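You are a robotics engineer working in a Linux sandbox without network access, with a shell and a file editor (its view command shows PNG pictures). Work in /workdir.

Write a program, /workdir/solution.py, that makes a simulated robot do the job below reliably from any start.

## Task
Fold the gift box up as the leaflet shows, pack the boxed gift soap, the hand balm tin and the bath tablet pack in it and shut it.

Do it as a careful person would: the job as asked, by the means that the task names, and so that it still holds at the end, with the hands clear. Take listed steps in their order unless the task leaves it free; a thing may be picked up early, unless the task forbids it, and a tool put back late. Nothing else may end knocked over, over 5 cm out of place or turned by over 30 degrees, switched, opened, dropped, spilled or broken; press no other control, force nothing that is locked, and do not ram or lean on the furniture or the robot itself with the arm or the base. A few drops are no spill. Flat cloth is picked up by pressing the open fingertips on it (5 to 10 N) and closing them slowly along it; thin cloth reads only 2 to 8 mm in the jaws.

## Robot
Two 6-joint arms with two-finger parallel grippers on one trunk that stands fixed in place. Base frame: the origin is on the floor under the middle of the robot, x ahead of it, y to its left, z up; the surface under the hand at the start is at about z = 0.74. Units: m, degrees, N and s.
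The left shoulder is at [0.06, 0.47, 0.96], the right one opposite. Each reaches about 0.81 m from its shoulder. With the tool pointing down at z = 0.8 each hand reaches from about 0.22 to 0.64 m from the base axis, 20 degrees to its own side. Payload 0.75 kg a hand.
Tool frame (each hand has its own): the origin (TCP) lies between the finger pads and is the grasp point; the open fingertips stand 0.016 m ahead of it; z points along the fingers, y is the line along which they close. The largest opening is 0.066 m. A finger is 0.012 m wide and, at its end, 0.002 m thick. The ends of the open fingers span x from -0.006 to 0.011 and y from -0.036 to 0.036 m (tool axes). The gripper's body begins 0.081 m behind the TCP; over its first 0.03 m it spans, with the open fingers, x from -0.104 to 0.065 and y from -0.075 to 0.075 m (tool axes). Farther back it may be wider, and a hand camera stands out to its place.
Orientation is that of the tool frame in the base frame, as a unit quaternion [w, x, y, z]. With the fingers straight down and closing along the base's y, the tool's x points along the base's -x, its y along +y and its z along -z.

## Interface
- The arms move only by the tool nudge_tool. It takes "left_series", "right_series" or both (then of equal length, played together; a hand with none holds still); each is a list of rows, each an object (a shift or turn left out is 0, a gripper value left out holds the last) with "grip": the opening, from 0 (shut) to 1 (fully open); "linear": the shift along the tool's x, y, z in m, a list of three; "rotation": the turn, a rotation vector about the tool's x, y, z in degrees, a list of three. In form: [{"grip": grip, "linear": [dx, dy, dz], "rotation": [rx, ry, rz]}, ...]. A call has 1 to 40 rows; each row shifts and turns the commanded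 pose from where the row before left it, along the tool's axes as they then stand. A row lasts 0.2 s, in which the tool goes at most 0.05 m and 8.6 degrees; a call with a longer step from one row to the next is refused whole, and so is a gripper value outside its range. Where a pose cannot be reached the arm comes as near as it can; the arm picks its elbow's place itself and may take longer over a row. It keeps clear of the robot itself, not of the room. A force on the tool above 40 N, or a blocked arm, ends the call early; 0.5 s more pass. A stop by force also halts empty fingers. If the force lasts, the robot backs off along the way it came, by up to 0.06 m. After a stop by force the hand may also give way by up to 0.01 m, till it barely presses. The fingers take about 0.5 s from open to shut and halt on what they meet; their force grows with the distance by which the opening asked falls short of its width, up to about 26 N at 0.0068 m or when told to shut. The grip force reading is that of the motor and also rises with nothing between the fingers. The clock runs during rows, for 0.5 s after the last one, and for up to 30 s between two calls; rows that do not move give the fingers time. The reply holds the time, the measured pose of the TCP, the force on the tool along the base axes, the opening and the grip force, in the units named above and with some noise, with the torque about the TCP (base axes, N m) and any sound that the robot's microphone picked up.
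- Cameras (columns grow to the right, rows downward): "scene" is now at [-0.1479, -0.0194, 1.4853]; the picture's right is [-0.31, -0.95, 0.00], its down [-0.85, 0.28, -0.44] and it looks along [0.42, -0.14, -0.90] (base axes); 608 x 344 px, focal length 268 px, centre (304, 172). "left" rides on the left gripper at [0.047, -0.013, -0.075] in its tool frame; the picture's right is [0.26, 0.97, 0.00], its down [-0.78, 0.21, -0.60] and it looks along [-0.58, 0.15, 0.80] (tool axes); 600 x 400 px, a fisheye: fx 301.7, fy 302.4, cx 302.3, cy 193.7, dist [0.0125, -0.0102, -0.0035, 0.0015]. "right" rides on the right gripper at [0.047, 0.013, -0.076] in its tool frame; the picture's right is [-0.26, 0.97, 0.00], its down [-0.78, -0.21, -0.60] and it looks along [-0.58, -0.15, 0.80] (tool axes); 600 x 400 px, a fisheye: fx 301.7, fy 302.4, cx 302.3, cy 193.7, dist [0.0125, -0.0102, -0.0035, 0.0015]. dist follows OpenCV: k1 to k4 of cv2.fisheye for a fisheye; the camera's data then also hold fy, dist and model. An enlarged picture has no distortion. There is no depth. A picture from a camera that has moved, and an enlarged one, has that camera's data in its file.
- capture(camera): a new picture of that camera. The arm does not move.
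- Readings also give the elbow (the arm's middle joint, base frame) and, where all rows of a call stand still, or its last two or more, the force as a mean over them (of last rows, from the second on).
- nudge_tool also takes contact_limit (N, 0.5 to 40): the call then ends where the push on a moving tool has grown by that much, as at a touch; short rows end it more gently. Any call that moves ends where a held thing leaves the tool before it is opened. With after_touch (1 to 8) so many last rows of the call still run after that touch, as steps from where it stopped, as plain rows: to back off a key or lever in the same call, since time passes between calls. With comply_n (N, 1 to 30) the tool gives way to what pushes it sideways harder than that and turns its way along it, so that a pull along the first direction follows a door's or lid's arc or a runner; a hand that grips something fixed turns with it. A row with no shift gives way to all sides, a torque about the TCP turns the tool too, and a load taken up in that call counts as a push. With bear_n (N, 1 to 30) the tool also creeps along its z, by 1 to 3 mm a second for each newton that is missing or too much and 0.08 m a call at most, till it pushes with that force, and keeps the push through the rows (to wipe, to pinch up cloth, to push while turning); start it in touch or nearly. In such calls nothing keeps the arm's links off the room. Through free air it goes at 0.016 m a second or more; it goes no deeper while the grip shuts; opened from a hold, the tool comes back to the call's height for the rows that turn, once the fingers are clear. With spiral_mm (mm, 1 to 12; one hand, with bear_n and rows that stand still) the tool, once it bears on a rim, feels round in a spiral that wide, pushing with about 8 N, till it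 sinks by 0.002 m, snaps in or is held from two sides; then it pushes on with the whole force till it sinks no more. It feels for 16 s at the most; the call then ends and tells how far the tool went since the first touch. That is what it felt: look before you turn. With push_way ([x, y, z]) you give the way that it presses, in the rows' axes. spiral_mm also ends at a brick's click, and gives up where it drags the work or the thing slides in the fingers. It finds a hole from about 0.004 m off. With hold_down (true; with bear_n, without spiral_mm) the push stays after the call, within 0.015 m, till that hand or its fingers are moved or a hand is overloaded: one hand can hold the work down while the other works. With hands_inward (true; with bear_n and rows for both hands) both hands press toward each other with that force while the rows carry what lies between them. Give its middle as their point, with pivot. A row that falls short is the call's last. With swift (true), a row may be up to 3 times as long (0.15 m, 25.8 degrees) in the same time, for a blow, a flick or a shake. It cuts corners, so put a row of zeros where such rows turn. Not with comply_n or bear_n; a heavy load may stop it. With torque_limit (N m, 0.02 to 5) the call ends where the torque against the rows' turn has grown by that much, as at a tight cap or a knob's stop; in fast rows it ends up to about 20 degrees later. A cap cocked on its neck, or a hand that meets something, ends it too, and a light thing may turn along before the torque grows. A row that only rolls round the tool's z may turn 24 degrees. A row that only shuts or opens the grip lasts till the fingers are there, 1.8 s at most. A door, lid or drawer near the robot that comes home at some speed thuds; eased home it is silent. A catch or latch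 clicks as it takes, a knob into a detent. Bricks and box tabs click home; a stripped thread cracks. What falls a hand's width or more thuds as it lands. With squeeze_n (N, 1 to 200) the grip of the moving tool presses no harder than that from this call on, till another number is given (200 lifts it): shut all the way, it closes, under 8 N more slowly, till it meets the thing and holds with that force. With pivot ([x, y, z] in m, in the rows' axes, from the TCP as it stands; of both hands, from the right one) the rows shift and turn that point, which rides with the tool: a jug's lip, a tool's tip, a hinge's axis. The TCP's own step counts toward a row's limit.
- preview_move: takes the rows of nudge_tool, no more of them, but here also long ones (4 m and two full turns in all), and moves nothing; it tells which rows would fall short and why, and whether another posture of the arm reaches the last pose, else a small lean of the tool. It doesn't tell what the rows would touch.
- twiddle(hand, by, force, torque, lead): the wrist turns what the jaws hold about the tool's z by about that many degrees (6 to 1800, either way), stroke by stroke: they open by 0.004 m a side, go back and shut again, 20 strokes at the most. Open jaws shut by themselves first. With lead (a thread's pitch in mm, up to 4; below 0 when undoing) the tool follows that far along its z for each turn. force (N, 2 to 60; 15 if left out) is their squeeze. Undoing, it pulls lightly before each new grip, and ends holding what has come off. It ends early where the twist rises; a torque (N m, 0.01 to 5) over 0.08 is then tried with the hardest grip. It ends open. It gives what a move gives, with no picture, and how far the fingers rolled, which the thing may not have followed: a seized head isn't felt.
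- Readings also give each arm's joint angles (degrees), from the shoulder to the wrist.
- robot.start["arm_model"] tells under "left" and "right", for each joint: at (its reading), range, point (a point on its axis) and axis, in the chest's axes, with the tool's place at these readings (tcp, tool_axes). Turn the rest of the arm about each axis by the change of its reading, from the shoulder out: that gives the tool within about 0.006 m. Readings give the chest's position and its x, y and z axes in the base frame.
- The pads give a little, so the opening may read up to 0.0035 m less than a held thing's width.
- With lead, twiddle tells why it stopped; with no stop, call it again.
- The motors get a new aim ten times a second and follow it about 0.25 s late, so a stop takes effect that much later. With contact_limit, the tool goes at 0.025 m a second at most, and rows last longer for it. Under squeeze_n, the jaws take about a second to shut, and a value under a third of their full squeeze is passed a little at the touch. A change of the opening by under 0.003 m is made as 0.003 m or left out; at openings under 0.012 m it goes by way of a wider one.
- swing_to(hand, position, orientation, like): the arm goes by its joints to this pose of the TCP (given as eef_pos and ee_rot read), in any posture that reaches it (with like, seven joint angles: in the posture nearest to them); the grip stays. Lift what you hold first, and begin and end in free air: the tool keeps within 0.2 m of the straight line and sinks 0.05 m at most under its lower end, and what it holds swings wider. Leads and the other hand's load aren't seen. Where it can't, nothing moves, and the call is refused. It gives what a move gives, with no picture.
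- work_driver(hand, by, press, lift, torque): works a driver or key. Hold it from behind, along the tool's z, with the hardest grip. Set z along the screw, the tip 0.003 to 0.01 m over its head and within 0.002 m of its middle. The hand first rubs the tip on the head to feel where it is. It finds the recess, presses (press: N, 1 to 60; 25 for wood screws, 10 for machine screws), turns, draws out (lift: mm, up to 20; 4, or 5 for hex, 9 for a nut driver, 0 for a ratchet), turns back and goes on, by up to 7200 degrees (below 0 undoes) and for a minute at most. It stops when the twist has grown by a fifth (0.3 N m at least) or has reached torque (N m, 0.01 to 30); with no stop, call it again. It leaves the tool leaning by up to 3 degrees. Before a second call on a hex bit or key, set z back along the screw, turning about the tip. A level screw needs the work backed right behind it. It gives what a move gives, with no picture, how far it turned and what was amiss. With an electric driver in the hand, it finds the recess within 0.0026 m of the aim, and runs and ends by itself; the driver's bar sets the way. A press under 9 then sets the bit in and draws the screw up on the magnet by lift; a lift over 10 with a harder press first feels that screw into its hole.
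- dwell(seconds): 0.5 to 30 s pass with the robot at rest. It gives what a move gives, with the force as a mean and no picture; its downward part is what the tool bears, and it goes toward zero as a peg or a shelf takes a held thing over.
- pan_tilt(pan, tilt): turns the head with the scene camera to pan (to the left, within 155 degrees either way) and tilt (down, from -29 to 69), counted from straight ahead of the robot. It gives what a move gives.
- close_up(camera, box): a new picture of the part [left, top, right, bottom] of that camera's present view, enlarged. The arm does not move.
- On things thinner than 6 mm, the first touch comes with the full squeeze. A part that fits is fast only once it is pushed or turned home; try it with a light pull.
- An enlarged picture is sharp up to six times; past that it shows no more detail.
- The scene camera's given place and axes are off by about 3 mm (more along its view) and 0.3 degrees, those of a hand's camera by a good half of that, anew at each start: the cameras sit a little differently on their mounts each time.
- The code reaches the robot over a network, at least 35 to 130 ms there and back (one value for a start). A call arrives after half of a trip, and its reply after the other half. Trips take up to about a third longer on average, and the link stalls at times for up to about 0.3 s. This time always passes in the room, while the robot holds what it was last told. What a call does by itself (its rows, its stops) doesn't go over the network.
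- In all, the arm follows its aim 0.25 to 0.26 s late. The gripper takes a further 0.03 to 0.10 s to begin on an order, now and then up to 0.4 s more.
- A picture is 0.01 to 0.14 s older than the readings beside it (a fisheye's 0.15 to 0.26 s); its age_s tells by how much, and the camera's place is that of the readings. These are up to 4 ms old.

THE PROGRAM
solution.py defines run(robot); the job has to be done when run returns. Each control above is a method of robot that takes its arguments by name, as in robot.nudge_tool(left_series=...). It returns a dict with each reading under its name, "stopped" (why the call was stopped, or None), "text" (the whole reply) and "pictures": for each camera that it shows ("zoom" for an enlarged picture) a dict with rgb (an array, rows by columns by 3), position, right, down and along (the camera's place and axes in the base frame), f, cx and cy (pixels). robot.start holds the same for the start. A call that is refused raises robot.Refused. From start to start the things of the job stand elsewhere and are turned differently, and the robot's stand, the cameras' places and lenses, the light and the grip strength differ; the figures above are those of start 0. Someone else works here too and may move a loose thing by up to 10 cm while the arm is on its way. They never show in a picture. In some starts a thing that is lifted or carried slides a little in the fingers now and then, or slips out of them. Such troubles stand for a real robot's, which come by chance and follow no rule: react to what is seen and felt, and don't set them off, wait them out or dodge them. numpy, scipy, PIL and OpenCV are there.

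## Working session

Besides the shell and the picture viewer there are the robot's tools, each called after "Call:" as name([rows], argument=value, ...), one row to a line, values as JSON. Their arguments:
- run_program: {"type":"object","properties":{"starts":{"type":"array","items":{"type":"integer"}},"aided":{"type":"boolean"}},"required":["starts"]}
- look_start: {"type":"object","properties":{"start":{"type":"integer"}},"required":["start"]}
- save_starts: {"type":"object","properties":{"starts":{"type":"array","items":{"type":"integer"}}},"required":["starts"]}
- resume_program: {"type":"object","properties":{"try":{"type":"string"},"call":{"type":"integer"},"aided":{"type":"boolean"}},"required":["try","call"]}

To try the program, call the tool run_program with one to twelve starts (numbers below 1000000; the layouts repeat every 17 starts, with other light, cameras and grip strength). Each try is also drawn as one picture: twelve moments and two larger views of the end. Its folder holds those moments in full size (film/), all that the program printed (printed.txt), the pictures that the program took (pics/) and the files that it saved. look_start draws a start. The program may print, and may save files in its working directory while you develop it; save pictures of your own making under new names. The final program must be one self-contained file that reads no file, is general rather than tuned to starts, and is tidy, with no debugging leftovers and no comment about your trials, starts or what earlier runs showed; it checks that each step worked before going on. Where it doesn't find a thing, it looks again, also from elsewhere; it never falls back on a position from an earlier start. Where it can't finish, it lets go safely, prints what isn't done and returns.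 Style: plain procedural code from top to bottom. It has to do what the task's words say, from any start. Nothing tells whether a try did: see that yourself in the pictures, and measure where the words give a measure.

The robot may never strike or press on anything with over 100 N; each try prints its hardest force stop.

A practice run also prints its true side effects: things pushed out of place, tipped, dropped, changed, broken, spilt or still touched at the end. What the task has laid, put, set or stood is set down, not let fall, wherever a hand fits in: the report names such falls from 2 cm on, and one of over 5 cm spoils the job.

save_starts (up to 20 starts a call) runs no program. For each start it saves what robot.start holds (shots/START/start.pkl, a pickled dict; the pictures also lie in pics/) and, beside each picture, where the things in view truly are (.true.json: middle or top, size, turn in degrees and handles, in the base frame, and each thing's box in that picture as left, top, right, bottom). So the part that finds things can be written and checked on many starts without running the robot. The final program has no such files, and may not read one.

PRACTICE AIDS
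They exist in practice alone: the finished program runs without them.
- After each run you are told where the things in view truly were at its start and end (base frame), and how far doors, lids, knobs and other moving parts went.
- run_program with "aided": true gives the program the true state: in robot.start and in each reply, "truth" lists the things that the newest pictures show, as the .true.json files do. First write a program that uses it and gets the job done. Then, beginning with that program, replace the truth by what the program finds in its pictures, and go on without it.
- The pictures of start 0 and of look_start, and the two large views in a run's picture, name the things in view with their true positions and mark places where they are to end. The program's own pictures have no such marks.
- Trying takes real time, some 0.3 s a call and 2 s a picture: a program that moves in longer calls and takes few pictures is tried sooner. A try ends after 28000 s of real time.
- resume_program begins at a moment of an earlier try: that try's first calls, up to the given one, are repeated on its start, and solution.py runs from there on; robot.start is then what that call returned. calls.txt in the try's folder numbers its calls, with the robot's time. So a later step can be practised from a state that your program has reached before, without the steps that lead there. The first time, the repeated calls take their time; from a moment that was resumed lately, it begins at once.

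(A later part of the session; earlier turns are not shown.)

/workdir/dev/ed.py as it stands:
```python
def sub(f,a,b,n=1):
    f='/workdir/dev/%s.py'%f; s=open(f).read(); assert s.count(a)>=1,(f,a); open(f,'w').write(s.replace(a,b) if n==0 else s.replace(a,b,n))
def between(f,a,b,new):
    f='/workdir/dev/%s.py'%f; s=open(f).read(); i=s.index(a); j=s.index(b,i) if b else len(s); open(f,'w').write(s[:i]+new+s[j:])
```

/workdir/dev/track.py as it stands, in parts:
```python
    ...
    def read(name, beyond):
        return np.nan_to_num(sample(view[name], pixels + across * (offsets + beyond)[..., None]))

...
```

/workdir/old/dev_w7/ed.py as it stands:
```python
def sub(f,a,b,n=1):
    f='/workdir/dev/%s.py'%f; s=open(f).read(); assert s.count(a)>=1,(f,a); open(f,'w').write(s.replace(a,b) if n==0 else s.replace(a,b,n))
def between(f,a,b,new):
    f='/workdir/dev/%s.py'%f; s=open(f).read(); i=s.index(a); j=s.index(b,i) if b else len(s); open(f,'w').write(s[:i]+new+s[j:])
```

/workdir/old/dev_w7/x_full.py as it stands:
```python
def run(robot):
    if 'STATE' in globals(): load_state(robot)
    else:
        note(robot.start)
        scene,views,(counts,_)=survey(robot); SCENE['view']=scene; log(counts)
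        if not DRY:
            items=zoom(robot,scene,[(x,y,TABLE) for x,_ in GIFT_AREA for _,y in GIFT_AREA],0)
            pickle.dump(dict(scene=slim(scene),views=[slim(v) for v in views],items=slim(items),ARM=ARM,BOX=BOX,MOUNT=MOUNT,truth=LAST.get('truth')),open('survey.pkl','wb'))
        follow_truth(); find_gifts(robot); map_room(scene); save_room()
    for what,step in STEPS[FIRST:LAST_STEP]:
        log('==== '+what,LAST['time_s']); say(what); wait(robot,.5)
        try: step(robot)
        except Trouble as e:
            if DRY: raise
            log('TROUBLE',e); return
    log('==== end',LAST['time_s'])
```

```bash
cd /workdir && cat dev/dry.py && cat dev/aided.py && cat dev/x_full.py
```

```text
"""Runs solution.py against a stand-in that only integrates the rows (catches reach errors, typos and near misses)."""
import pickle,numpy as np,sys,os,json,glob,time
from scipy.spatial import cKDTree
os.environ['DRY']='1'; os.environ['OMP_NUM_THREADS']='1'
g={'__name__':'dry'}; exec(compile(open('solution.py').read(),'solution.py','exec'),g); os.chdir('tmp')
st=pickle.load(open('../shots/0/start.pkl','rb')); VERB='v' in sys.argv
g['log']=lambda *a:None
def boxpts(x,y,z,d=8):
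    P=np.stack(np.meshgrid(*[np.linspace(a,b,max(2,int((b-a)/d)+1)) for a,b in (x,y,z)],indexing='ij'),-1)
    m=np.ones(P.shape[:3],bool); m[1:-1,1:-1,1:-1]=False
    return P[m]
BODY=np.vstack([boxpts((-30,32),(-75,75),(-127,-90),15),boxpts((30,65),(-28,28),(-108,-85),15),boxpts((-115,-55),(-23,23),(-155,-105),15),boxpts((-60,-20),(-23,23),(-160,-127),15),boxpts((-32,32),(-32,32),(-235,-127),20)])
FING=np.vstack([boxpts((-1.5-.27*d,10.3+.27*d),(0,min(27,2+.36*d)),(-d,-d),12) for d in range(0,86,10)])
def cloud(h,tip,R,grip):
    f=FING+[0,grip*33,0]; f=np.vstack([f,f*[1,-1,1]])
    el,wr=g['links'](h,g['inverse'](h,tip,R))[:2]
    fore=np.vstack([wr+(el-wr)*t+.03*np.vstack([np.eye(3),-np.eye(3)]) for t in np.linspace(0,1,10)])
    return tip+f@R.T/1000,np.vstack([tip+BODY@R.T/1000,fore])
W={}; AT={}; CACHE={}
def card():
    k=tuple(g['BOX'].values())
    if CACHE.get('k')!=k:
        P=[c+(np.roll(c,-1,0)-c)*t for c in g['panel_corners'](g['BOX']).values() for t in np.arange(0,1,.05)]
        CACHE.update(k=k,t=cKDTree(np.vstack(P)))
    return CACHE['t']
def worst(k,v,p=None):
    if v<W.get(k,1e9): W[k]=v; AT[k]='' if p is None else g['iv'](g['in_box'](p))
def check(over={},tag=''):
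    if not all('goal' in g['ARM'][h] for h in g['HANDS']) or not g['ROOM']: return
    C={h:cloud(h,*over.get(h,g['goal'](h)[:2]),g['goal'](h)[2]) for h in g['HANDS']}
    a,b=(np.vstack(C[h]) for h in g['HANDS'])
    d=cKDTree(a).query(b,distance_upper_bound=.03)[0]; worst(tag+'hands',d.min()*1000-16,b[d.argmin()])
    for h in (over or C):
        body=C[h][1]; P=np.vstack(C[h])
        worst(tag+h+' table',(body[:,2].min()-.74)*1000-15)
        d=np.hypot(np.maximum(P[:,0]-.165,0),np.maximum(P[:,2]-.833,0)); worst(tag+h+' platform',d.min()*1000-10,P[d.argmin()])
        d=g['room_at']('things',P)+550*(P[:,2]-.74); d[P[:,2]>1.0]=99; worst(tag+h+' leaflet',d.min()-8,P[d.argmin()])
        Q=P if over else body
        d=card().query(Q,distance_upper_bound=.04)[0]; worst(tag+h+' card',d.min()*1000-(20 if over else 10),Q[d.argmin()])
        if not over:
            q=g['inverse'](h,*g['goal'](h)[:2]); worst(h+' q4',q[4]-14); worst(h+' stretch',q[2]-40)
            k=(h,'q'); 
            if k in CACHE: worst(h+' jump',40-np.abs(q-CACHE[k]).max())
            CACHE[k]=q
_rows=g['rows_to']
def rows_to(h,*a): check(); return _rows(h,*a)
g['rows_to']=rows_to
def flush(tag):
    bad={k:str(round(v))+AT[k] for k,v in W.items() if v<(-13 if k.endswith('card') else -3.5 if k=='hands' else -.5)}
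    if bad: print('  NEAR before',tag,bad)
    W.clear()
def say(tag,*h):
    flush(tag)
    if not h and VERB and '->' not in tag and not tag.startswith('plan 2'): print(tag)
    if tag=='pressed 16': g['CLICKS'].extend([0,0])
    if tag.startswith('plan') and '->' not in tag and float(tag.split()[1])<10 and not VERB: print(' ',tag)
g['say']=say
def sweep(place):
    B=g['BOX']; c=[]
    for p in np.linspace(g['box_place'](),place,15):
        P=g['box_outline'](dict(B,x=p[0],y=p[1],yaw=p[2])); c.append((g['room_at']('things',P).min(),min([99]+[g['gift_distance'](k,P).min() for k in g['loose_gifts']()]),1000*P[P[:,2]<.84,0].min()-165))
    c=np.array(c); worst('drag things',c[:,0].min()-min(6,c[0,0]-1)); worst('drag gifts',c[:,1].min()-8); worst('drag platform',c[:,2].min()-min(6,c[0,2]-1))
    CACHE['drags']=CACHE.get('drags',0)+1
_slide,_tow=g['slide'],g['tow']
def slide(robot,hands,place): sweep(place); VERB and print('   slide',hands,place*[1000,1000,1]); _slide(robot,hands,place)
def tow(robot,place): sweep(place); VERB and print('   tow',place*[1000,1000,1]); _tow(robot,place)
g['slide'],g['tow']=slide,tow
class Fake:
    class Refused(Exception): pass
    def __init__(s): s.start=st; s.r=dict(st); s.n=0; s.pics=0
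    def _set(s,h,p,R):
        if g['inverse'](h,p+.016*R[:,2],R) is None: worst('command out of reach '+h,-1,p)
        s.__dict__['c'+h]=(p,R)
    def _ret(s,dt):
        for h in g['HANDS']:
            if 'aim' in g['ARM'][h]:
                t,R=g['forward'](h,g['ARM'][h]['aim']); s.r[h+'_eef_pos']=(t-.016*R[:,2]).tolist(); s.r[h+'_ee_rot']=g['to_quat'](R)
        s.r['time_s']+=dt; s.n+=1; return dict(s.r)
    def load(s,A):
        for h in A:
            p,R=A[h]['command']; s._set(h,p-.016*R[:,2],R)
    def swing_to(s,hand,position,orientation,like=None):
        A=g['ARM'][hand]
        for q in np.linspace(A['q'],A['aim'],14)[1:-1]: check({hand:g['forward'](hand,q+A['offset'])},'swing ')
        CACHE.pop((hand,'q'),None)
        s._set(hand,np.array(position),g['from_quat'](orientation)); return s._ret(2)
    def nudge_tool(s,**k):
        for h in ('left','right'):
            rows=k.get(h+'_series')
            if rows:
                n=len(rows); assert n<=40
                for w in rows:
                    p,R=s.__dict__['c'+h]
                    assert np.linalg.norm(w.get('linear',0))<=.05 and np.linalg.norm(w.get('rotation',0))<=8.6 and 0<=w['grip']<=1
                    s._set(h,p+R@w.get('linear',[0,0,0]),R@g['from_rotvec'](w.get('rotation',[0,0,0])))
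                    s.r[h+'_opening']=w['grip']*.066
                    if w['grip']==0 and g['GIFTS']:
                        k_=min(g['GIFTS'].values(),key=lambda k:np.linalg.norm(k['place']-p))
                        if k.get('squeeze_n')==10: s.w=g['GIFT_SIZES'][k_['name']][1]/1000
                        s.r[h+'_opening']=getattr(s,'w',0)
                    else: s.w=0
        return s._ret(.2*n+.6)
    def capture(s,camera): s.pics+=1; return s._ret(.1)
    def close_up(s,camera,box): s.pics+=1; r=s._ret(.1); r['pictures']={'zoom':st['pictures']['scene']}; return r
    def pan_tilt(s,**k): return s._ret(1)
    def dwell(s,seconds): return s._ret(seconds)
f=Fake(); t0=time.time()
if len(sys.argv)>1:
    n=int(sys.argv[1]); print('--- start',n)
    def survey(robot):
        d=pickle.load(open(sorted(glob.glob('../runs/*_start%d/survey.pkl'%n))[-1],'rb'))
        for h in g['HANDS']: g['ARM'][h].update(d['ARM'][h])
        g['BOX'].update(d['BOX']); g['MOUNT'].update(d['MOUNT']); f.load(g['ARM']); g['note'](f.dwell(.5))
        if 'GIFTS' in d: g['GIFTS'].update(d['GIFTS'])
        else:
          v=g['make_view'](d['items'],'scene')
          for k in g['GIFT_SIZES']:
            _,p,y=g['find_gift'](v,k,*g['GIFT_AREA']); g['GIFTS'][k]=dict(name=k,place=p,yaw=y,packed=False)
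        g['SCENE']['view']=g['make_view'](d['scene'],'scene'); g['map_room'](g['SCENE']['view'])
    g['STEPS']=(('finding',survey),)+g['STEPS'][1:]
g['save_room']=lambda:None
try: g['run'](f)
except Exception as e:
    import traceback; flush('fail'); print(' < '.join('%s:%d'%(t.name,t.lineno) for t in traceback.extract_tb(e.__traceback__)[::-1]),repr(e)); print('DRY FAILED')
else: flush('end'); print('dry ok: calls',f.n,'drags',CACHE.get('drags'),'time',round(f.r['time_s']),'cpu',round(time.time()-t0))


def slim(v): return {a:b for a,b in v.items() if a not in('light','green','warm','red','card','brown','lit','pose','evidence')}
TRUE={'soap':'boxed gift soap','tin':'hand balm tin','tablets':'bath tablet pack'}
LONG={'right':'right side','left':'left side','front':'front wall','top':'wall top','inner':'inner wall','back':'back wall','flap':'lid flap','right wing':'right lid wing','left wing':'left lid wing'}
def true_angles(): return {n:ANG.get(LONG.get(n,n),0.0) for n in PANELS if n!='floor'}
def record(kind,view,**more):
    pickle.dump(dict(kind=kind,t=LAST['time_s'],view=slim(view),MOUNT=MOUNT,offsets={h:ARM[h]['offset'] for h in HANDS},q={h:ARM[h]['q'] for h in HANDS},open={h:LAST[h+'_opening'] for h in HANDS},truth=LAST.get('truth'),**more),open('obs_%04d_%s.pkl'%(LAST['time_s'],kind),'wb'))
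def seen_box(view,box,support,outcomes):
    s=truth(); t=true_box(); seen=[k['name'][9:] for k in LAST.get('truth',[])]; e=''
    if t is not None:
        p=np.array([box[n] for n in PLACE]); GAUGE.setdefault('d',p-t); e='err'+iv((p-t-GAUGE['d'])*[1000,1000,1])
        e+=''.join(' %s?%.0f/%.0f'%(SHORT[LONG.get(n,n)],box[n],a) for n,a in true_angles().items() if n in FOLDS and LONG.get(n,n) in seen and abs(box[n]-a)>4)
    record('box',view,before=dict(BOX),outcomes=outcomes,fit=box,seen=seen,angles=true_angles())
    log('OBS t=%.1f @%s %d %.2f %s moved%s | %s %s'%(LAST['time_s'],iv([1000*box['x'],1000*box['y'],box['yaw']]),len(support),np.mean(support>0),' '.join('%s:%.0f'%(SHORT[LONG.get(n,n)],box[n]) for n in FOLDS if abs(box[n]-BOX[n])>2),
        iv([1000*(box['x']-BOX['x']),1000*(box['y']-BOX['y']),box['yaw']-BOX['yaw']]),e,' '.join(k for k in s.split() if k[:2] in('T=','I='))))
    save_state()
def gift_error(name,place):
    for t in LAST.get('truth',[]):
        if t['name']==TRUE[name] and 'd' in GAUGE: return 'e'+iv(1000*(place[:2]-t['centre'][:2]-GAUGE['d'][:2]))+(' TILT%d z%d'%(t['tilt'],1000*t['centre'][2]-740) if t['tilt']>5 or t['centre'][2]>.757 else '')
    return ''
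def seen_gifts(view,missing):
    now=str([np.round(g['place']/.01) for g in GIFTS.values()])
    if missing or now!=GAUGE.get('gifts'):
        record('gifts',view,d=GAUGE.get('d'),BOX=dict(BOX)); GAUGE['gifts']=now
        log('GIFTS',*['%s%s%.0f %s'%(n,'IN'+iv(in_box(g['place'])[:2])if g['packed'] else iv(g['place'][:2]*1000),g['yaw'],gift_error(n,g['place'])) for n,g in GIFTS.items()],*missing); save_state()
def seen_gift(gift,score,place,yaw):
    log('SIGHT %s %.2f %s dyaw %.0f'%(gift['name'],score,iv(1000*(place-gift['place'])[:2]),(yaw-gift['yaw']+90)%180-90))
if DRY:
    def observe(robot,*outcomes):
        if outcomes: BOX.update(outcomes[0])
    def find_gifts(robot): pass
    def sight_gift(robot,hand,gift): return True
    _carry=carry_gift; _drag=drag_gift
    def drag_gift(robot,gift,toward): _drag(robot,gift,toward); gift['place']=gift['place']+[.05,-.02,0]
    def carry_gift(robot,hand,gift,grasp,height,target):
        _carry(robot,hand,gift,grasp,height,target); p,y=target(); gift.update(place=p+.02*EZ,yaw=y,packed=p[2]>TABLE)
_run=run
def logged(what,step):
    def go(robot):
        log('==== '+what,LAST['time_s']); say(what); wait(robot,.5); step(robot)
        if step is survey:
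            save_room(); pickle.dump(dict(scene=slim(SCENE['view']),GIFTS=GIFTS,ARM=ARM,BOX=BOX,MOUNT=MOUNT),open('survey.pkl','wb'))
    return what,go
def run(robot):
    global STEPS,print,take_stock
    STEPS=[logged(*s) for s in STEPS[FIRST:LAST_STEP]]
    if not DRY: print=lambda *a:log('PRINT',*a)
    if 'STATE' in globals():
        load_state(robot); _stock=take_stock; skip=[1,1]
        take_stock=lambda h:skip.pop() if skip else _stock(h)
        if 'left_eef_pos' not in robot.start or DRY: robot.start=dict(LAST)
    _run(robot)
    log('==== end',LAST['time_s'])
```

```bash
cd /workdir && python3 - <<'E'
exec(open('dev/ed.py').read())
sub('dry',"        g['SCENE']['view']=g['make_view'](d['scene'],'scene')","        for k in g['GIFTS'].values(): k.setdefault('misses',0)\n        g['SCENE']['view']=g['make_view'](d['scene'],'scene')")
E
./mk x_full dry=22,12; ./mk x_full dry=13,14;  ./mk x_full dry=15,16
```

```text
--- start 22
  NEAR before slid {'drag things': '-2'}
The gift box is folded, packed and shut.
  NEAR before end {'swing right card': '-15(0,-45,133)'}
dry ok: calls 418 drags 10 time 797 cpu 43
--- start 12
The gift box is folded, packed and shut.
  NEAR before end {'swing right card': '-15(0,-45,133)'}
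dry ok: calls 391 drags 9 time 757 cpu 44
--- start 13
The gift box is folded, packed and shut.
  NEAR before end {'swing right card': '-15(0,-45,133)'}
dry ok: calls 393 drags 9 time 758 cpu 44
--- start 14
The gift box is folded, packed and shut.
  NEAR before end {'swing right card': '-15(0,-45,133)'}
dry ok: calls 460 drags 13 time 871 cpu 51
--- start 15
  NEAR before slid {'drag things': '-2'}
  NEAR before slid {'drag things': '-1'}
  plan 8
  NEAR before ear bent {'right platform': '-2(-195,-68,94)'}
The gift box is folded, packed and shut.
  NEAR before end {'swing right card': '-15(0,-45,133)'}
dry ok: calls 395 drags 8 time 762 cpu 29
--- start 16
The gift box is folded, packed and shut.
  NEAR before end {'swing right card': '-15(0,-45,133)'}
dry ok: calls 407 drags 10 time 775 cpu 41
```

Call:
run_program(starts=[46,47,48,49,50,56,59,61], aided=true)

```text
start 46: the program ran to its end; ended at 1013 s after 594 calls; force stops 0; side effects: none; picture: runs/070_start46/film.png
truly, at the start (base frame, m): gift box middle [0.415, 0.059, 0.741], turned 35.0 degrees; boxed gift soap middle [0.433, -0.231, 0.751], turned 111.0 degrees; gift box inside top [0.414, 0.06, 0.743], turned 35.0 degrees; hand balm tin middle [0.339, -0.325, 0.75], turned -60.0 degrees; bath tablet pack middle [0.343, -0.187, 0.75], turned 66.0 degrees; gift box left side middle [0.322, -0.006, 0.741], turned to -0.0 degrees (shut 90.0, open 0.0); gift box back wall middle [0.354, 0.148, 0.741], turned to -0.0 degrees (shut 90.0, open 0.0); gift box left back ear middle [0.261, 0.083, 0.741], turned to 0.0 degrees (shut 90.0, open 0.0); gift box front wall middle [0.477, -0.03, 0.741], turned to -0.0 degrees (shut 90.0, open 0.0); gift box left front ear middle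 [0.384, -0.094, 0.741], turned to -0.0 degrees (shut 90.0, open 0.0); gift box right side middle [0.508, 0.124, 0.741], turned to -0.0 degrees (shut 90.0, open 0.0); gift box right back ear middle [0.447, 0.212, 0.741], turned to 0.0 degrees (shut 90.0, open 0.0); gift box wall top middle [0.494, -0.054, 0.741], turned to -0.0 degrees (shut 90.0, open 0.0); gift box lid middle [0.295, 0.233, 0.741], turned to 0.0 degrees (shut 90.0, open 0.0); gift box left lid wing middle [0.209, 0.177, 0.741], turned to 0.0 degrees (shut 90.0, open 0.0); gift box inner wall middle [0.511, -0.079, 0.741], turned to -0.0 degrees (shut 90.0, open 0.0)
truly, at the end (base frame, m): gift box middle [0.339, -0.021, 0.741], turned -9.0 degrees; boxed gift soap middle [0.366, -0.002, 0.754], turned 170.0 degrees; gift box inside top [0.339, -0.019, 0.743], turned -9.0 degrees; gift box wall top middle [0.327, -0.098, 0.795], turned to 88.5 degrees (shut 90.0, open 0.0); gift box front wall middle [0.327, -0.102, 0.768], turned to 89.5 degrees (shut 90.0, open 0.0); gift box right front ear middle [0.384, -0.107, 0.768], turned to 89.6 degrees (shut 90.0, open 0.0); gift box inner wall middle [0.328, -0.094, 0.769], turned to 90.8 degrees (shut 90.0, open 0.0); gift box lid flap middle [0.329, -0.09, 0.774], turned to 87.9 degrees (shut 90.0, open 0.0); gift box left front ear middle [0.271, -0.09, 0.768], turned to 89.6 degrees (shut 90.0, open 0.0); gift box left back ear middle [0.294, 0.066, 0.768], turned to 89.5 degrees (shut 90.0, open 0.0)
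truly, parts that move: gift box left side turns from 90 (shut) to 0 (open) degrees: -0 at the start, -0 to 152.2 on the way, 89.5 at the end; gift box back wall turns from 90 (shut) to 0 (open) degrees: -0 at the start, -0.9 to 90.5 on the way, 90.4 at the end; gift box left back ear turns from 90 (shut) to 0 (open) degrees: 0 at the start, -49.7 to 145 on the way, 89.5 at the end; gift box front wall turns from 90 (shut) to 0 (open) degrees: -0 at the start, -0 to 90.5 on the way, 89.5 at the end; gift box left front ear turns from 90 (shut) to 0 (open) degrees: -0 at the start, -49.8 to 147 on the way, 89.6 at the end; gift box right side turns from 90 (shut) to 0 (open) degrees: -0 at the start, -0 to 156.6 on the way, 90 at the end; gift box right back ear turns from 90 (shut) to 0 (open) degrees: 0 at the start, -62.4 to 147.4 on the way, 90 at the end; gift box wall top turns from 90 (shut) to 0 (open) degrees: -0 at the start, -0 to 97.1 on the way, 88.5 at the end

start 47: the program ran to its end; ended at 1027 s after 561 calls; force stops 0; side effects: none; picture: runs/070_start47/film.png
truly, at the start (base frame, m): gift box middle [0.322, 0.106, 0.741], turned 9.0 degrees; boxed gift soap middle [0.34, -0.24, 0.751], turned 61.0 degrees; gift box inside top [0.322, 0.108, 0.743], turned 9.0 degrees; hand balm tin middle [0.32, -0.147, 0.75], turned -97.0 degrees; bath tablet pack middle [0.52, -0.106, 0.75], turned 116.0 degrees; gift box inner wall middle [0.348, -0.06, 0.741], turned to -0.0 degrees (shut 90.0, open 0.0); gift box right side middle [0.434, 0.123, 0.741], turned to -0.0 degrees (shut 90.0, open 0.0); gift box front wall middle [0.339, -0.001, 0.741], turned to -0.0 degrees (shut 90.0, open 0.0); gift box back wall middle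 [0.305, 0.213, 0.741], turned to -0.0 degrees (shut 90.0, open 0.0); gift box wall top middle [0.343, -0.031, 0.741], turned to -0.0 degrees (shut 90.0, open 0.0); gift box left side middle [0.21, 0.088, 0.741], turned to -0.0 degrees (shut 90.0, open 0.0); gift box right front ear middle [0.45, 0.017, 0.741], turned to -0.0 degrees (shut 90.0, open 0.0); gift box right back ear middle [0.417, 0.23, 0.741], turned to 0.0 degrees (shut 90.0, open 0.0); gift box left front ear middle [0.227, -0.018, 0.741], turned to -0.0 degrees (shut 90.0, open 0.0); gift box left back ear middle [0.194, 0.195, 0.741], turned to 0.0 degrees (shut 90.0, open 0.0); gift box lid middle [0.289, 0.315, 0.741], turned to 0.0 degrees (shut 90.0, open 0.0)
truly, at the end (base frame, m): gift box middle [0.336, -0.026, 0.741], turned -9.0 degrees; boxed gift soap middle [0.366, -0.007, 0.754], turned 170.0 degrees; gift box inside top [0.337, -0.024, 0.743], turned -9.0 degrees; bath tablet pack middle [0.309, -0.052, 0.753], turned -9.0 degrees; gift box wall top middle [0.324, -0.104, 0.795], turned to 89.7 degrees (shut 90.0, open 0.0); gift box front wall middle [0.324, -0.107, 0.768], turned to 89.5 degrees (shut 90.0, open 0.0); gift box right front ear middle [0.381, -0.112, 0.768], turned to 89.6 degrees (shut 90.0, open 0.0); gift box inner wall middle [0.325, -0.1, 0.768], turned to 89.5 degrees (shut 90.0, open 0.0); gift box lid flap middle [0.326, -0.095, 0.774], turned to 87.9 degrees (shut 90.0, open 0.0); gift box left front ear middle [0.268, -0.095, 0.768], turned to 89.6 degrees (shut 90.0, open 0.0)
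truly, parts that move: gift box inner wall turns from 90 (shut) to 0 (open) degrees: -0 at the start, -0 to 109.6 on the way, 89.5 at the end; gift box right side turns from 90 (shut) to 0 (open) degrees: -0 at the start, -0 to 157.5 on the way, 89.6 at the end; gift box front wall turns from 90 (shut) to 0 (open) degrees: -0 at the start, -0 to 90.5 on the way, 89.5 at the end; gift box back wall turns from 90 (shut) to 0 (open) degrees: -0 at the start, -0.9 to 90.5 on the way, 90.4 at the end; gift box wall top turns from 90 (shut) to 0 (open) degrees: -0 at the start, -0 to 96.6 on the way, 89.7 at the end; gift box left side turns from 90 (shut) to 0 (open) degrees: -0 at the start, -0 to 156.6 on the way, 90 at the end; gift box right front ear turns from 90 (shut) to 0 (open) degrees: -0 at the start, -67.5 to 145.5 on the way, 89.6 at the end; gift box right back ear turns from 90 (shut) to 0 (open) degrees: 0 at the start, -63.3 to 145.4 on the way, 90 at the end

start 48: the program ran to its end; ended at 1201 s after 682 calls; force stops 0; side effects: none; picture: runs/070_start48/film.png
truly, at the start (base frame, m): gift box middle [0.271, 0.22, 0.741], turned -18.0 degrees; boxed gift soap middle [0.319, -0.089, 0.751], turned 72.0 degrees; gift box inside top [0.271, 0.222, 0.743], turned -18.0 degrees; hand balm tin middle [0.544, -0.024, 0.75], turned 69.0 degrees; bath tablet pack middle [0.462, 0.086, 0.75], turned 164.0 degrees; gift box right back ear middle [0.412, 0.288, 0.741], turned to 0.0 degrees (shut 90.0, open 0.0); gift box right lid wing middle [0.435, 0.393, 0.741], turned to 0.0 degrees (shut 90.0, open 0.0); gift box back wall middle [0.304, 0.323, 0.741], turned to -0.0 degrees (shut 90.0, open 0.0); gift box lid middle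 [0.336, 0.421, 0.741], turned to 0.0 degrees (shut 90.0, open 0.0); gift box right side middle [0.378, 0.185, 0.741], turned to -0.0 degrees (shut 90.0, open 0.0); leaflet middle [0.663, 0.291, 0.873], turned -79.0 degrees; gift box lid flap middle [0.367, 0.515, 0.741], turned to 0.0 degrees (shut 90.0, open 0.0); gift box left back ear middle [0.197, 0.358, 0.741], turned to 0.0 degrees (shut 90.0, open 0.0); gift box left lid wing middle [0.24, 0.456, 0.741], turned to 0.0 degrees (shut 90.0, open 0.0); gift box inner wall middle [0.219, 0.061, 0.741], turned to -0.0 degrees (shut 90.0, open 0.0); gift box right front ear middle [0.345, 0.083, 0.741], turned to -0.0 degrees (shut 90.0, open 0.0)
truly, at the end (base frame, m): gift box middle [0.32, -0.026, 0.741], turned -9.0 degrees; gift box inside top [0.321, -0.025, 0.743], turned -9.0 degrees; hand balm tin middle [0.285, 0.006, 0.753], turned 61.0 degrees; bath tablet pack middle [0.291, -0.049, 0.753], turned -9.0 degrees; gift box wall top middle [0.308, -0.104, 0.795], turned to 90.5 degrees (shut 90.0, open 0.0); gift box front wall middle [0.307, -0.107, 0.768], turned to 89.5 degrees (shut 90.0, open 0.0); gift box right front ear middle [0.364, -0.113, 0.768], turned to 89.6 degrees (shut 90.0, open 0.0); gift box inner wall middle [0.308, -0.1, 0.768], turned to 88.7 degrees (shut 90.0, open 0.0); gift box lid flap middle [0.309, -0.096, 0.774], turned to 87.9 degrees (shut 90.0, open 0.0); leaflet middle [0.663, 0.291, 0.873], turned -79.0 degrees
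truly, parts that move: gift box right back ear turns from 90 (shut) to 0 (open) degrees: 0 at the start, -63.5 to 144.2 on the way, 90.1 at the end; gift box right lid wing turns from 90 (shut) to 0 (open) degrees: 0 at the start, 0 to 162.3 on the way, 95.4 at the end; gift box back wall turns from 90 (shut) to 0 (open) degrees: -0 at the start, -1 to 90.5 on the way, 87.6 at the end; gift box lid turns from 90 (shut) to 0 (open) degrees: 0 at the start, -6.3 to 92.1 on the way, 91.7 at the end; gift box right side turns from 90 (shut) to 0 (open) degrees: -0 at the start, -0 to 157.4 on the way, 89.5 at the end; gift box lid flap turns from 90 (shut) to 0 (open) degrees: 0 at the start, -3 to 132.8 on the way, 87.9 at the end; gift box left back ear turns from 90 (shut) to 0 (open) degrees: 0 at the start, -65.1 to 145.1 on the way, 90 at the end; gift box left lid wing turns from 90 (shut) to 0 (open) degrees: 0 at the start, -0.1 to 162.3 on the way, 95.6 at the end

start 49: the program ran to its end; ended at 1109 s after 631 calls; force stops 0; side effects: none; picture: runs/070_start49/film.png
truly, at the start (base frame, m): gift box middle [0.324, 0.164, 0.741], turned -12.0 degrees; boxed gift soap middle [0.392, -0.099, 0.751], turned 127.0 degrees; gift box inside top [0.324, 0.166, 0.743], turned -12.0 degrees; hand balm tin middle [0.289, -0.209, 0.75], turned -162.0 degrees; bath tablet pack middle [0.388, -0.205, 0.75], turned -159.0 degrees; gift box front wall middle [0.3, 0.058, 0.741], turned to -0.0 degrees (shut 90.0, open 0.0); gift box right side middle [0.434, 0.14, 0.741], turned to -0.0 degrees (shut 90.0, open 0.0); gift box wall top middle [0.294, 0.029, 0.741], turned to -0.0 degrees (shut 90.0, open 0.0); gift box right front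 ear middle [0.411, 0.035, 0.741], turned to -0.0 degrees (shut 90.0, open 0.0); gift box left side middle [0.213, 0.188, 0.741], turned to -0.0 degrees (shut 90.0, open 0.0); gift box inner wall middle [0.288, 0.0, 0.741], turned to -0.0 degrees (shut 90.0, open 0.0); gift box back wall middle [0.347, 0.27, 0.741], turned to -0.0 degrees (shut 90.0, open 0.0); gift box left front ear middle [0.19, 0.083, 0.741], turned to -0.0 degrees (shut 90.0, open 0.0); gift box right back ear middle [0.457, 0.245, 0.741], turned to 0.0 degrees (shut 90.0, open 0.0); gift box left back ear middle [0.236, 0.293, 0.741], turned to 0.0 degrees (shut 90.0, open 0.0); leaflet middle [0.625, 0.085, 0.873], turned -106.0 degrees
truly, at the end (base frame, m): gift box middle [0.337, -0.022, 0.741], turned -8.0 degrees; boxed gift soap middle [0.366, -0.006, 0.754], turned 171.0 degrees; gift box inside top [0.337, -0.021, 0.743], turned -8.0 degrees; hand balm tin middle [0.301, 0.01, 0.753], turned 24.0 degrees; gift box wall top middle [0.326, -0.1, 0.794], turned to 91.0 degrees (shut 90.0, open 0.0); gift box front wall middle [0.325, -0.103, 0.768], turned to 89.5 degrees (shut 90.0, open 0.0); gift box right front ear middle [0.382, -0.108, 0.768], turned to 89.6 degrees (shut 90.0, open 0.0); gift box inner wall middle [0.326, -0.096, 0.768], turned to 88.3 degrees (shut 90.0, open 0.0); gift box lid flap middle [0.327, -0.092, 0.775], turned to 88.2 degrees (shut 90.0, open 0.0); gift box left front ear middle [0.269, -0.091, 0.768], turned to 89.6 degrees (shut 90.0, open 0.0)
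truly, parts that move: gift box front wall turns from 90 (shut) to 0 (open) degrees: -0 at the start, -0 to 90.5 on the way, 89.5 at the end; gift box right side turns from 90 (shut) to 0 (open) degrees: -0 at the start, -0 to 156.8 on the way, 89.6 at the end; gift box wall top turns from 90 (shut) to 0 (open) degrees: -0 at the start, -0 to 97.9 on the way, 91 at the end; gift box right front ear turns from 90 (shut) to 0 (open) degrees: -0 at the start, -65.1 to 151 on the way, 89.6 at the end; gift box left side turns from 90 (shut) to 0 (open) degrees: -0 at the start, -0 to 154.4 on the way, 89.5 at the end; gift box inner wall turns from 90 (shut) to 0 (open) degrees: -0 at the start, -0 to 110 on the way, 88.3 at the end; gift box back wall turns from 90 (shut) to 0 (open) degrees: -0 at the start, -0.9 to 90.4 on the way, 90.4 at the end; gift box left front ear turns from 90 (shut) to 0 (open) degrees: -0 at the start, -57.3 to 149.9 on the way, 89.6 at the end

start 50: the program ran to its end; ended at 1000 s after 583 calls; force stops 0; side effects: none; picture: runs/070_start50/film.png
truly, at the start (base frame, m): gift box middle [0.327, 0.101, 0.741], turned 7.0 degrees; boxed gift soap middle [0.346, -0.198, 0.751], turned 136.0 degrees; gift box inside top [0.327, 0.103, 0.743], turned 7.0 degrees; hand balm tin middle [0.505, -0.088, 0.75], turned -2.0 degrees; bath tablet pack middle [0.56, -0.175, 0.75], turned 38.0 degrees; gift box inner wall middle [0.347, -0.065, 0.741], turned to -0.0 degrees (shut 90.0, open 0.0); gift box wall top middle [0.343, -0.036, 0.741], turned to -0.0 degrees (shut 90.0, open 0.0); gift box back wall middle [0.314, 0.209, 0.741], turned to -0.0 degrees (shut 90.0, open 0.0); gift box front wall middle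 [0.34, -0.007, 0.741], turned to -0.0 degrees (shut 90.0, open 0.0); gift box right side middle [0.439, 0.114, 0.741], turned to -0.0 degrees (shut 90.0, open 0.0); gift box left side middle [0.215, 0.088, 0.741], turned to -0.0 degrees (shut 90.0, open 0.0); gift box left front ear middle [0.227, -0.019, 0.741], turned to -0.0 degrees (shut 90.0, open 0.0); gift box right back ear middle [0.427, 0.221, 0.741], turned to 0.0 degrees (shut 90.0, open 0.0); gift box left back ear middle [0.202, 0.195, 0.741], turned to 0.0 degrees (shut 90.0, open 0.0); gift box right front ear middle [0.452, 0.008, 0.741], turned to -0.0 degrees (shut 90.0, open 0.0); gift box lid middle [0.302, 0.311, 0.741], turned to 0.0 degrees (shut 90.0, open 0.0)
truly, at the end (base frame, m): gift box middle [0.33, -0.033, 0.741], turned -8.0 degrees; gift box inside top [0.331, -0.032, 0.743], turned -8.0 degrees; hand balm tin middle [0.296, 0.0, 0.753], turned -10.0 degrees; bath tablet pack middle [0.309, -0.061, 0.753], turned -9.0 degrees; gift box wall top middle [0.319, -0.111, 0.795], turned to 90.3 degrees (shut 90.0, open 0.0); gift box front wall middle [0.319, -0.114, 0.768], turned to 89.5 degrees (shut 90.0, open 0.0); gift box right front ear middle [0.376, -0.119, 0.768], turned to 89.6 degrees (shut 90.0, open 0.0); gift box inner wall middle [0.32, -0.107, 0.768], turned to 89.0 degrees (shut 90.0, open 0.0); gift box lid flap middle [0.321, -0.103, 0.775], turned to 88.1 degrees (shut 90.0, open 0.0); gift box left front ear middle [0.263, -0.103, 0.768], turned to 89.6 degrees (shut 90.0, open 0.0); leaflet middle [0.657, 0.26, 0.873], turned -85.0 degrees
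truly, parts that move: gift box inner wall turns from 90 (shut) to 0 (open) degrees: -0 at the start, -0 to 109.7 on the way, 89 at the end; gift box wall top turns from 90 (shut) to 0 (open) degrees: -0 at the start, -0 to 96.6 on the way, 90.3 at the end; gift box back wall turns from 90 (shut) to 0 (open) degrees: -0 at the start, -1.2 to 90.4 on the way, 90.4 at the end; gift box front wall turns from 90 (shut) to 0 (open) degrees: -0 at the start, -0 to 90.5 on the way, 89.5 at the end; gift box right side turns from 90 (shut) to 0 (open) degrees: -0 at the start, -0 to 157.5 on the way, 89.6 at the end; gift box left side turns from 90 (shut) to 0 (open) degrees: -0 at the start, -0 to 156.6 on the way, 90 at the end; gift box left front ear turns from 90 (shut) to 0 (open) degrees: -0 at the start, -64.5 to 148 on the way, 89.6 at the end; gift box right back ear turns from 90 (shut) to 0 (open) degrees: 0 at the start, -62.3 to 145.3 on the way, 89.9 at the end

start 56: the program ran to its end; ended at 1100 s after 631 calls; force stops 0; side effects: none; picture: runs/070_start56/film.png
truly, at the start (base frame, m): gift box middle [0.288, 0.135, 0.741], turned 2.0 degrees; boxed gift soap middle [0.311, -0.141, 0.751], turned 177.0 degrees; gift box inside top [0.288, 0.137, 0.743], turned 2.0 degrees; hand balm tin middle [0.437, -0.065, 0.75], turned -41.0 degrees; bath tablet pack middle [0.535, -0.107, 0.75], turned -155.0 degrees; gift box right side middle [0.401, 0.139, 0.741], turned to -0.0 degrees (shut 90.0, open 0.0); gift box inner wall middle [0.293, -0.032, 0.741], turned to -0.0 degrees (shut 90.0, open 0.0); gift box back wall middle [0.285, 0.243, 0.741], turned to -0.0 degrees (shut 90.0, open 0.0); gift box right back ear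 middle [0.398, 0.246, 0.741], turned to 0.0 degrees (shut 90.0, open 0.0); gift box wall top middle [0.292, -0.003, 0.741], turned to -0.0 degrees (shut 90.0, open 0.0); gift box front wall middle [0.291, 0.027, 0.741], turned to -0.0 degrees (shut 90.0, open 0.0); gift box right front ear middle [0.404, 0.031, 0.741], turned to -0.0 degrees (shut 90.0, open 0.0); gift box left side middle [0.175, 0.132, 0.741], turned to -0.0 degrees (shut 90.0, open 0.0); gift box left back ear middle [0.172, 0.239, 0.741], turned to 0.0 degrees (shut 90.0, open 0.0); gift box left front ear middle [0.178, 0.024, 0.741], turned to -0.0 degrees (shut 90.0, open 0.0); gift box lid middle [0.282, 0.346, 0.741], turned to 0.0 degrees (shut 90.0, open 0.0)
truly, at the end (base frame, m): gift box middle [0.329, -0.024, 0.741], turned -10.0 degrees; gift box inside top [0.329, -0.022, 0.743], turned -10.0 degrees; hand balm tin middle [0.287, 0.009, 0.753], turned -171.0 degrees; bath tablet pack middle [0.303, -0.047, 0.753], turned 169.0 degrees; gift box wall top middle [0.315, -0.101, 0.795], turned to 89.8 degrees (shut 90.0, open 0.0); gift box front wall middle [0.315, -0.105, 0.768], turned to 89.5 degrees (shut 90.0, open 0.0); leaflet middle [0.642, 0.261, 0.873], turned -75.0 degrees; gift box right front ear middle [0.372, -0.111, 0.768], turned to 89.6 degrees (shut 90.0, open 0.0); gift box inner wall middle [0.316, -0.098, 0.768], turned to 89.5 degrees (shut 90.0, open 0.0); gift box lid flap middle [0.317, -0.093, 0.775], turned to 88.0 degrees (shut 90.0, open 0.0); gift box left front ear middle [0.259, -0.091, 0.768], turned to 89.6 degrees (shut 90.0, open 0.0); gift box left back ear middle [0.286, 0.063, 0.768], turned to 89.5 degrees (shut 90.0, open 0.0)
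truly, parts that move: gift box right side turns from 90 (shut) to 0 (open) degrees: -0 at the start, -0 to 156.6 on the way, 89.5 at the end; gift box inner wall turns from 90 (shut) to 0 (open) degrees: -0 at the start, -0 to 109.5 on the way, 89.5 at the end; gift box back wall turns from 90 (shut) to 0 (open) degrees: -0 at the start, -1.2 to 90.4 on the way, 90.3 at the end; gift box right back ear turns from 90 (shut) to 0 (open) degrees: 0 at the start, -63.7 to 143.5 on the way, 89.9 at the end; gift box wall top turns from 90 (shut) to 0 (open) degrees: -0 at the start, -0 to 96.9 on the way, 89.8 at the end; gift box front wall turns from 90 (shut) to 0 (open) degrees: -0 at the start, -0 to 90.5 on the way, 89.5 at the end; gift box right front ear turns from 90 (shut) to 0 (open) degrees: -0 at the start, -64.2 to 147.9 on the way, 89.6 at the end; gift box left side turns from 90 (shut) to 0 (open) degrees: -0 at the start, -0 to 154 on the way, 89.5 at the end

start 59: the program ran to its end; ended at 1012 s after 582 calls; force stops 0; side effects: none; picture: runs/070_start59/film.png
truly, at the start (base frame, m): gift box middle [0.41, 0.122, 0.741], turned -14.0 degrees; boxed gift soap middle [0.356, -0.182, 0.751], turned -155.0 degrees; gift box inside top [0.41, 0.124, 0.743], turned -14.0 degrees; hand balm tin middle [0.338, -0.267, 0.75], turned -72.0 degrees; bath tablet pack middle [0.533, -0.153, 0.75], turned -1.0 degrees; gift box left side middle [0.3, 0.149, 0.741], turned to -0.0 degrees (shut 90.0, open 0.0); gift box left front ear middle [0.275, 0.044, 0.741], turned to -0.0 degrees (shut 90.0, open 0.0); gift box front wall middle [0.384, 0.017, 0.741], turned to -0.0 degrees (shut 90.0, open 0.0); gift box wall top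 middle [0.377, -0.012, 0.741], turned to -0.0 degrees (shut 90.0, open 0.0); gift box inner wall middle [0.37, -0.041, 0.741], turned to -0.0 degrees (shut 90.0, open 0.0); gift box left back ear middle [0.325, 0.253, 0.741], turned to 0.0 degrees (shut 90.0, open 0.0); gift box back wall middle [0.435, 0.227, 0.741], turned to -0.0 degrees (shut 90.0, open 0.0); gift box right side middle [0.52, 0.096, 0.741], turned to -0.0 degrees (shut 90.0, open 0.0); gift box right front ear middle [0.494, -0.009, 0.741], turned to -0.0 degrees (shut 90.0, open 0.0); gift box right back ear middle [0.545, 0.2, 0.741], turned to 0.0 degrees (shut 90.0, open 0.0); gift box left lid wing middle [0.361, 0.355, 0.741], turned to 0.0 degrees (shut 90.0, open 0.0)
truly, at the end (base frame, m): gift box middle [0.325, -0.02, 0.741], turned -8.0 degrees; gift box inside top [0.325, -0.018, 0.743], turned -8.0 degrees; bath tablet pack middle [0.3, -0.044, 0.753], turned -7.0 degrees; gift box wall top middle [0.314, -0.098, 0.795], turned to 88.7 degrees (shut 90.0, open 0.0); gift box front wall middle [0.314, -0.101, 0.768], turned to 89.5 degrees (shut 90.0, open 0.0); gift box lid flap middle [0.315, -0.089, 0.785], turned to 90.6 degrees (shut 90.0, open 0.0); gift box right front ear middle [0.371, -0.105, 0.768], turned to 89.6 degrees (shut 90.0, open 0.0); gift box inner wall middle [0.315, -0.094, 0.769], turned to 90.5 degrees (shut 90.0, open 0.0); gift box left front ear middle [0.257, -0.09, 0.768], turned to 89.6 degrees (shut 90.0, open 0.0); gift box left back ear middle [0.279, 0.066, 0.768], turned to 89.4 degrees (shut 90.0, open 0.0)
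truly, parts that move: gift box left side turns from 90 (shut) to 0 (open) degrees: -0 at the start, -0 to 153.3 on the way, 89.5 at the end; gift box left front ear turns from 90 (shut) to 0 (open) degrees: -0 at the start, -53.6 to 149.8 on the way, 89.6 at the end; gift box front wall turns from 90 (shut) to 0 (open) degrees: -0 at the start, -0 to 90.5 on the way, 89.5 at the end; gift box wall top turns from 90 (shut) to 0 (open) degrees: -0 at the start, -0 to 96.5 on the way, 88.7 at the end; gift box inner wall turns from 90 (shut) to 0 (open) degrees: -0 at the start, -0 to 109.5 on the way, 90.5 at the end; gift box left back ear turns from 90 (shut) to 0 (open) degrees: 0 at the start, -53.6 to 145 on the way, 89.4 at the end; gift box back wall turns from 90 (shut) to 0 (open) degrees: -0 at the start, -1 to 90.5 on the way, 90 at the end; gift box right side turns from 90 (shut) to 0 (open) degrees: -0 at the start, -0 to 157.4 on the way, 89.9 at the end

start 61: the program ran to its end; ended at 1038 s after 591 calls; force stops 0; side effects: none; picture: runs/070_start61/film.png
truly, at the start (base frame, m): gift box middle [0.414, 0.246, 0.741], turned 1.0 degrees; boxed gift soap middle [0.27, -0.099, 0.751], turned 109.0 degrees; gift box inside top [0.414, 0.248, 0.743], turned 1.0 degrees; hand balm tin middle [0.509, -0.038, 0.75], turned -21.0 degrees; bath tablet pack middle [0.425, -0.127, 0.75], turned 17.0 degrees; gift box back wall middle [0.412, 0.354, 0.741], turned to -0.0 degrees (shut 90.0, open 0.0); gift box left back ear middle [0.299, 0.352, 0.741], turned to 0.0 degrees (shut 90.0, open 0.0); gift box left side middle [0.301, 0.244, 0.741], turned to -0.0 degrees (shut 90.0, open 0.0); gift box lid middle [0.411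, 0.457, 0.741], turned to 0.0 degrees (shut 90.0, open 0.0); gift box right back ear middle [0.525, 0.355, 0.741], turned to 0.0 degrees (shut 90.0, open 0.0); gift box left lid wing middle [0.309, 0.459, 0.741], turned to 0.0 degrees (shut 90.0, open 0.0); gift box right side middle [0.527, 0.247, 0.741], turned to -0.0 degrees (shut 90.0, open 0.0); gift box front wall middle [0.415, 0.138, 0.741], turned to -0.0 degrees (shut 90.0, open 0.0); gift box left front ear middle [0.302, 0.137, 0.741], turned to -0.0 degrees (shut 90.0, open 0.0); gift box wall top middle [0.416, 0.108, 0.741], turned to -0.0 degrees (shut 90.0, open 0.0); gift box right lid wing middle [0.513, 0.462, 0.741], turned to 0.0 degrees (shut 90.0, open 0.0)
truly, at the end (base frame, m): gift box middle [0.334, -0.028, 0.741], turned -8.0 degrees; boxed gift soap middle [0.363, -0.011, 0.754], turned 170.0 degrees; gift box inside top [0.334, -0.026, 0.743], turned -8.0 degrees; hand balm tin middle [0.297, 0.001, 0.753], turned -29.0 degrees; bath tablet pack middle [0.312, -0.056, 0.753], turned -9.0 degrees; gift box wall top middle [0.322, -0.106, 0.795], turned to 89.6 degrees (shut 90.0, open 0.0); gift box front wall middle [0.322, -0.109, 0.768], turned to 89.5 degrees (shut 90.0, open 0.0); gift box right front ear middle [0.379, -0.114, 0.768], turned to 89.6 degrees (shut 90.0, open 0.0); gift box inner wall middle [0.323, -0.102, 0.768], turned to 89.6 degrees (shut 90.0, open 0.0); gift box lid flap middle [0.323, -0.097, 0.774], turned to 87.7 degrees (shut 90.0, open 0.0); gift box left front ear middle [0.266, -0.097, 0.768], turned to 89.6 degrees (shut 90.0, open 0.0)
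truly, parts that move: gift box back wall turns from 90 (shut) to 0 (open) degrees: -0 at the start, -0.8 to 90.5 on the way, 90.3 at the end; gift box left back ear turns from 90 (shut) to 0 (open) degrees: 0 at the start, -57.7 to 146.9 on the way, 89.8 at the end; gift box left side turns from 90 (shut) to 0 (open) degrees: -0 at the start, -0 to 154.5 on the way, 89.9 at the end; gift box lid turns from 90 (shut) to 0 (open) degrees: 0 at the start, -6.3 to 92.2 on the way, 92 at the end; gift box right back ear turns from 90 (shut) to 0 (open) degrees: 0 at the start, -64 to 146.3 on the way, 89.8 at the end; gift box left lid wing turns from 90 (shut) to 0 (open) degrees: 0 at the start, 0 to 165.1 on the way, 97 at the end; gift box right side turns from 90 (shut) to 0 (open) degrees: -0 at the start, -0 to 158 on the way, 90 at the end; gift box front wall turns from 90 (shut) to 0 (open) degrees: -0 at the start, -0 to 90.5 on the way, 89.5 at the end
```

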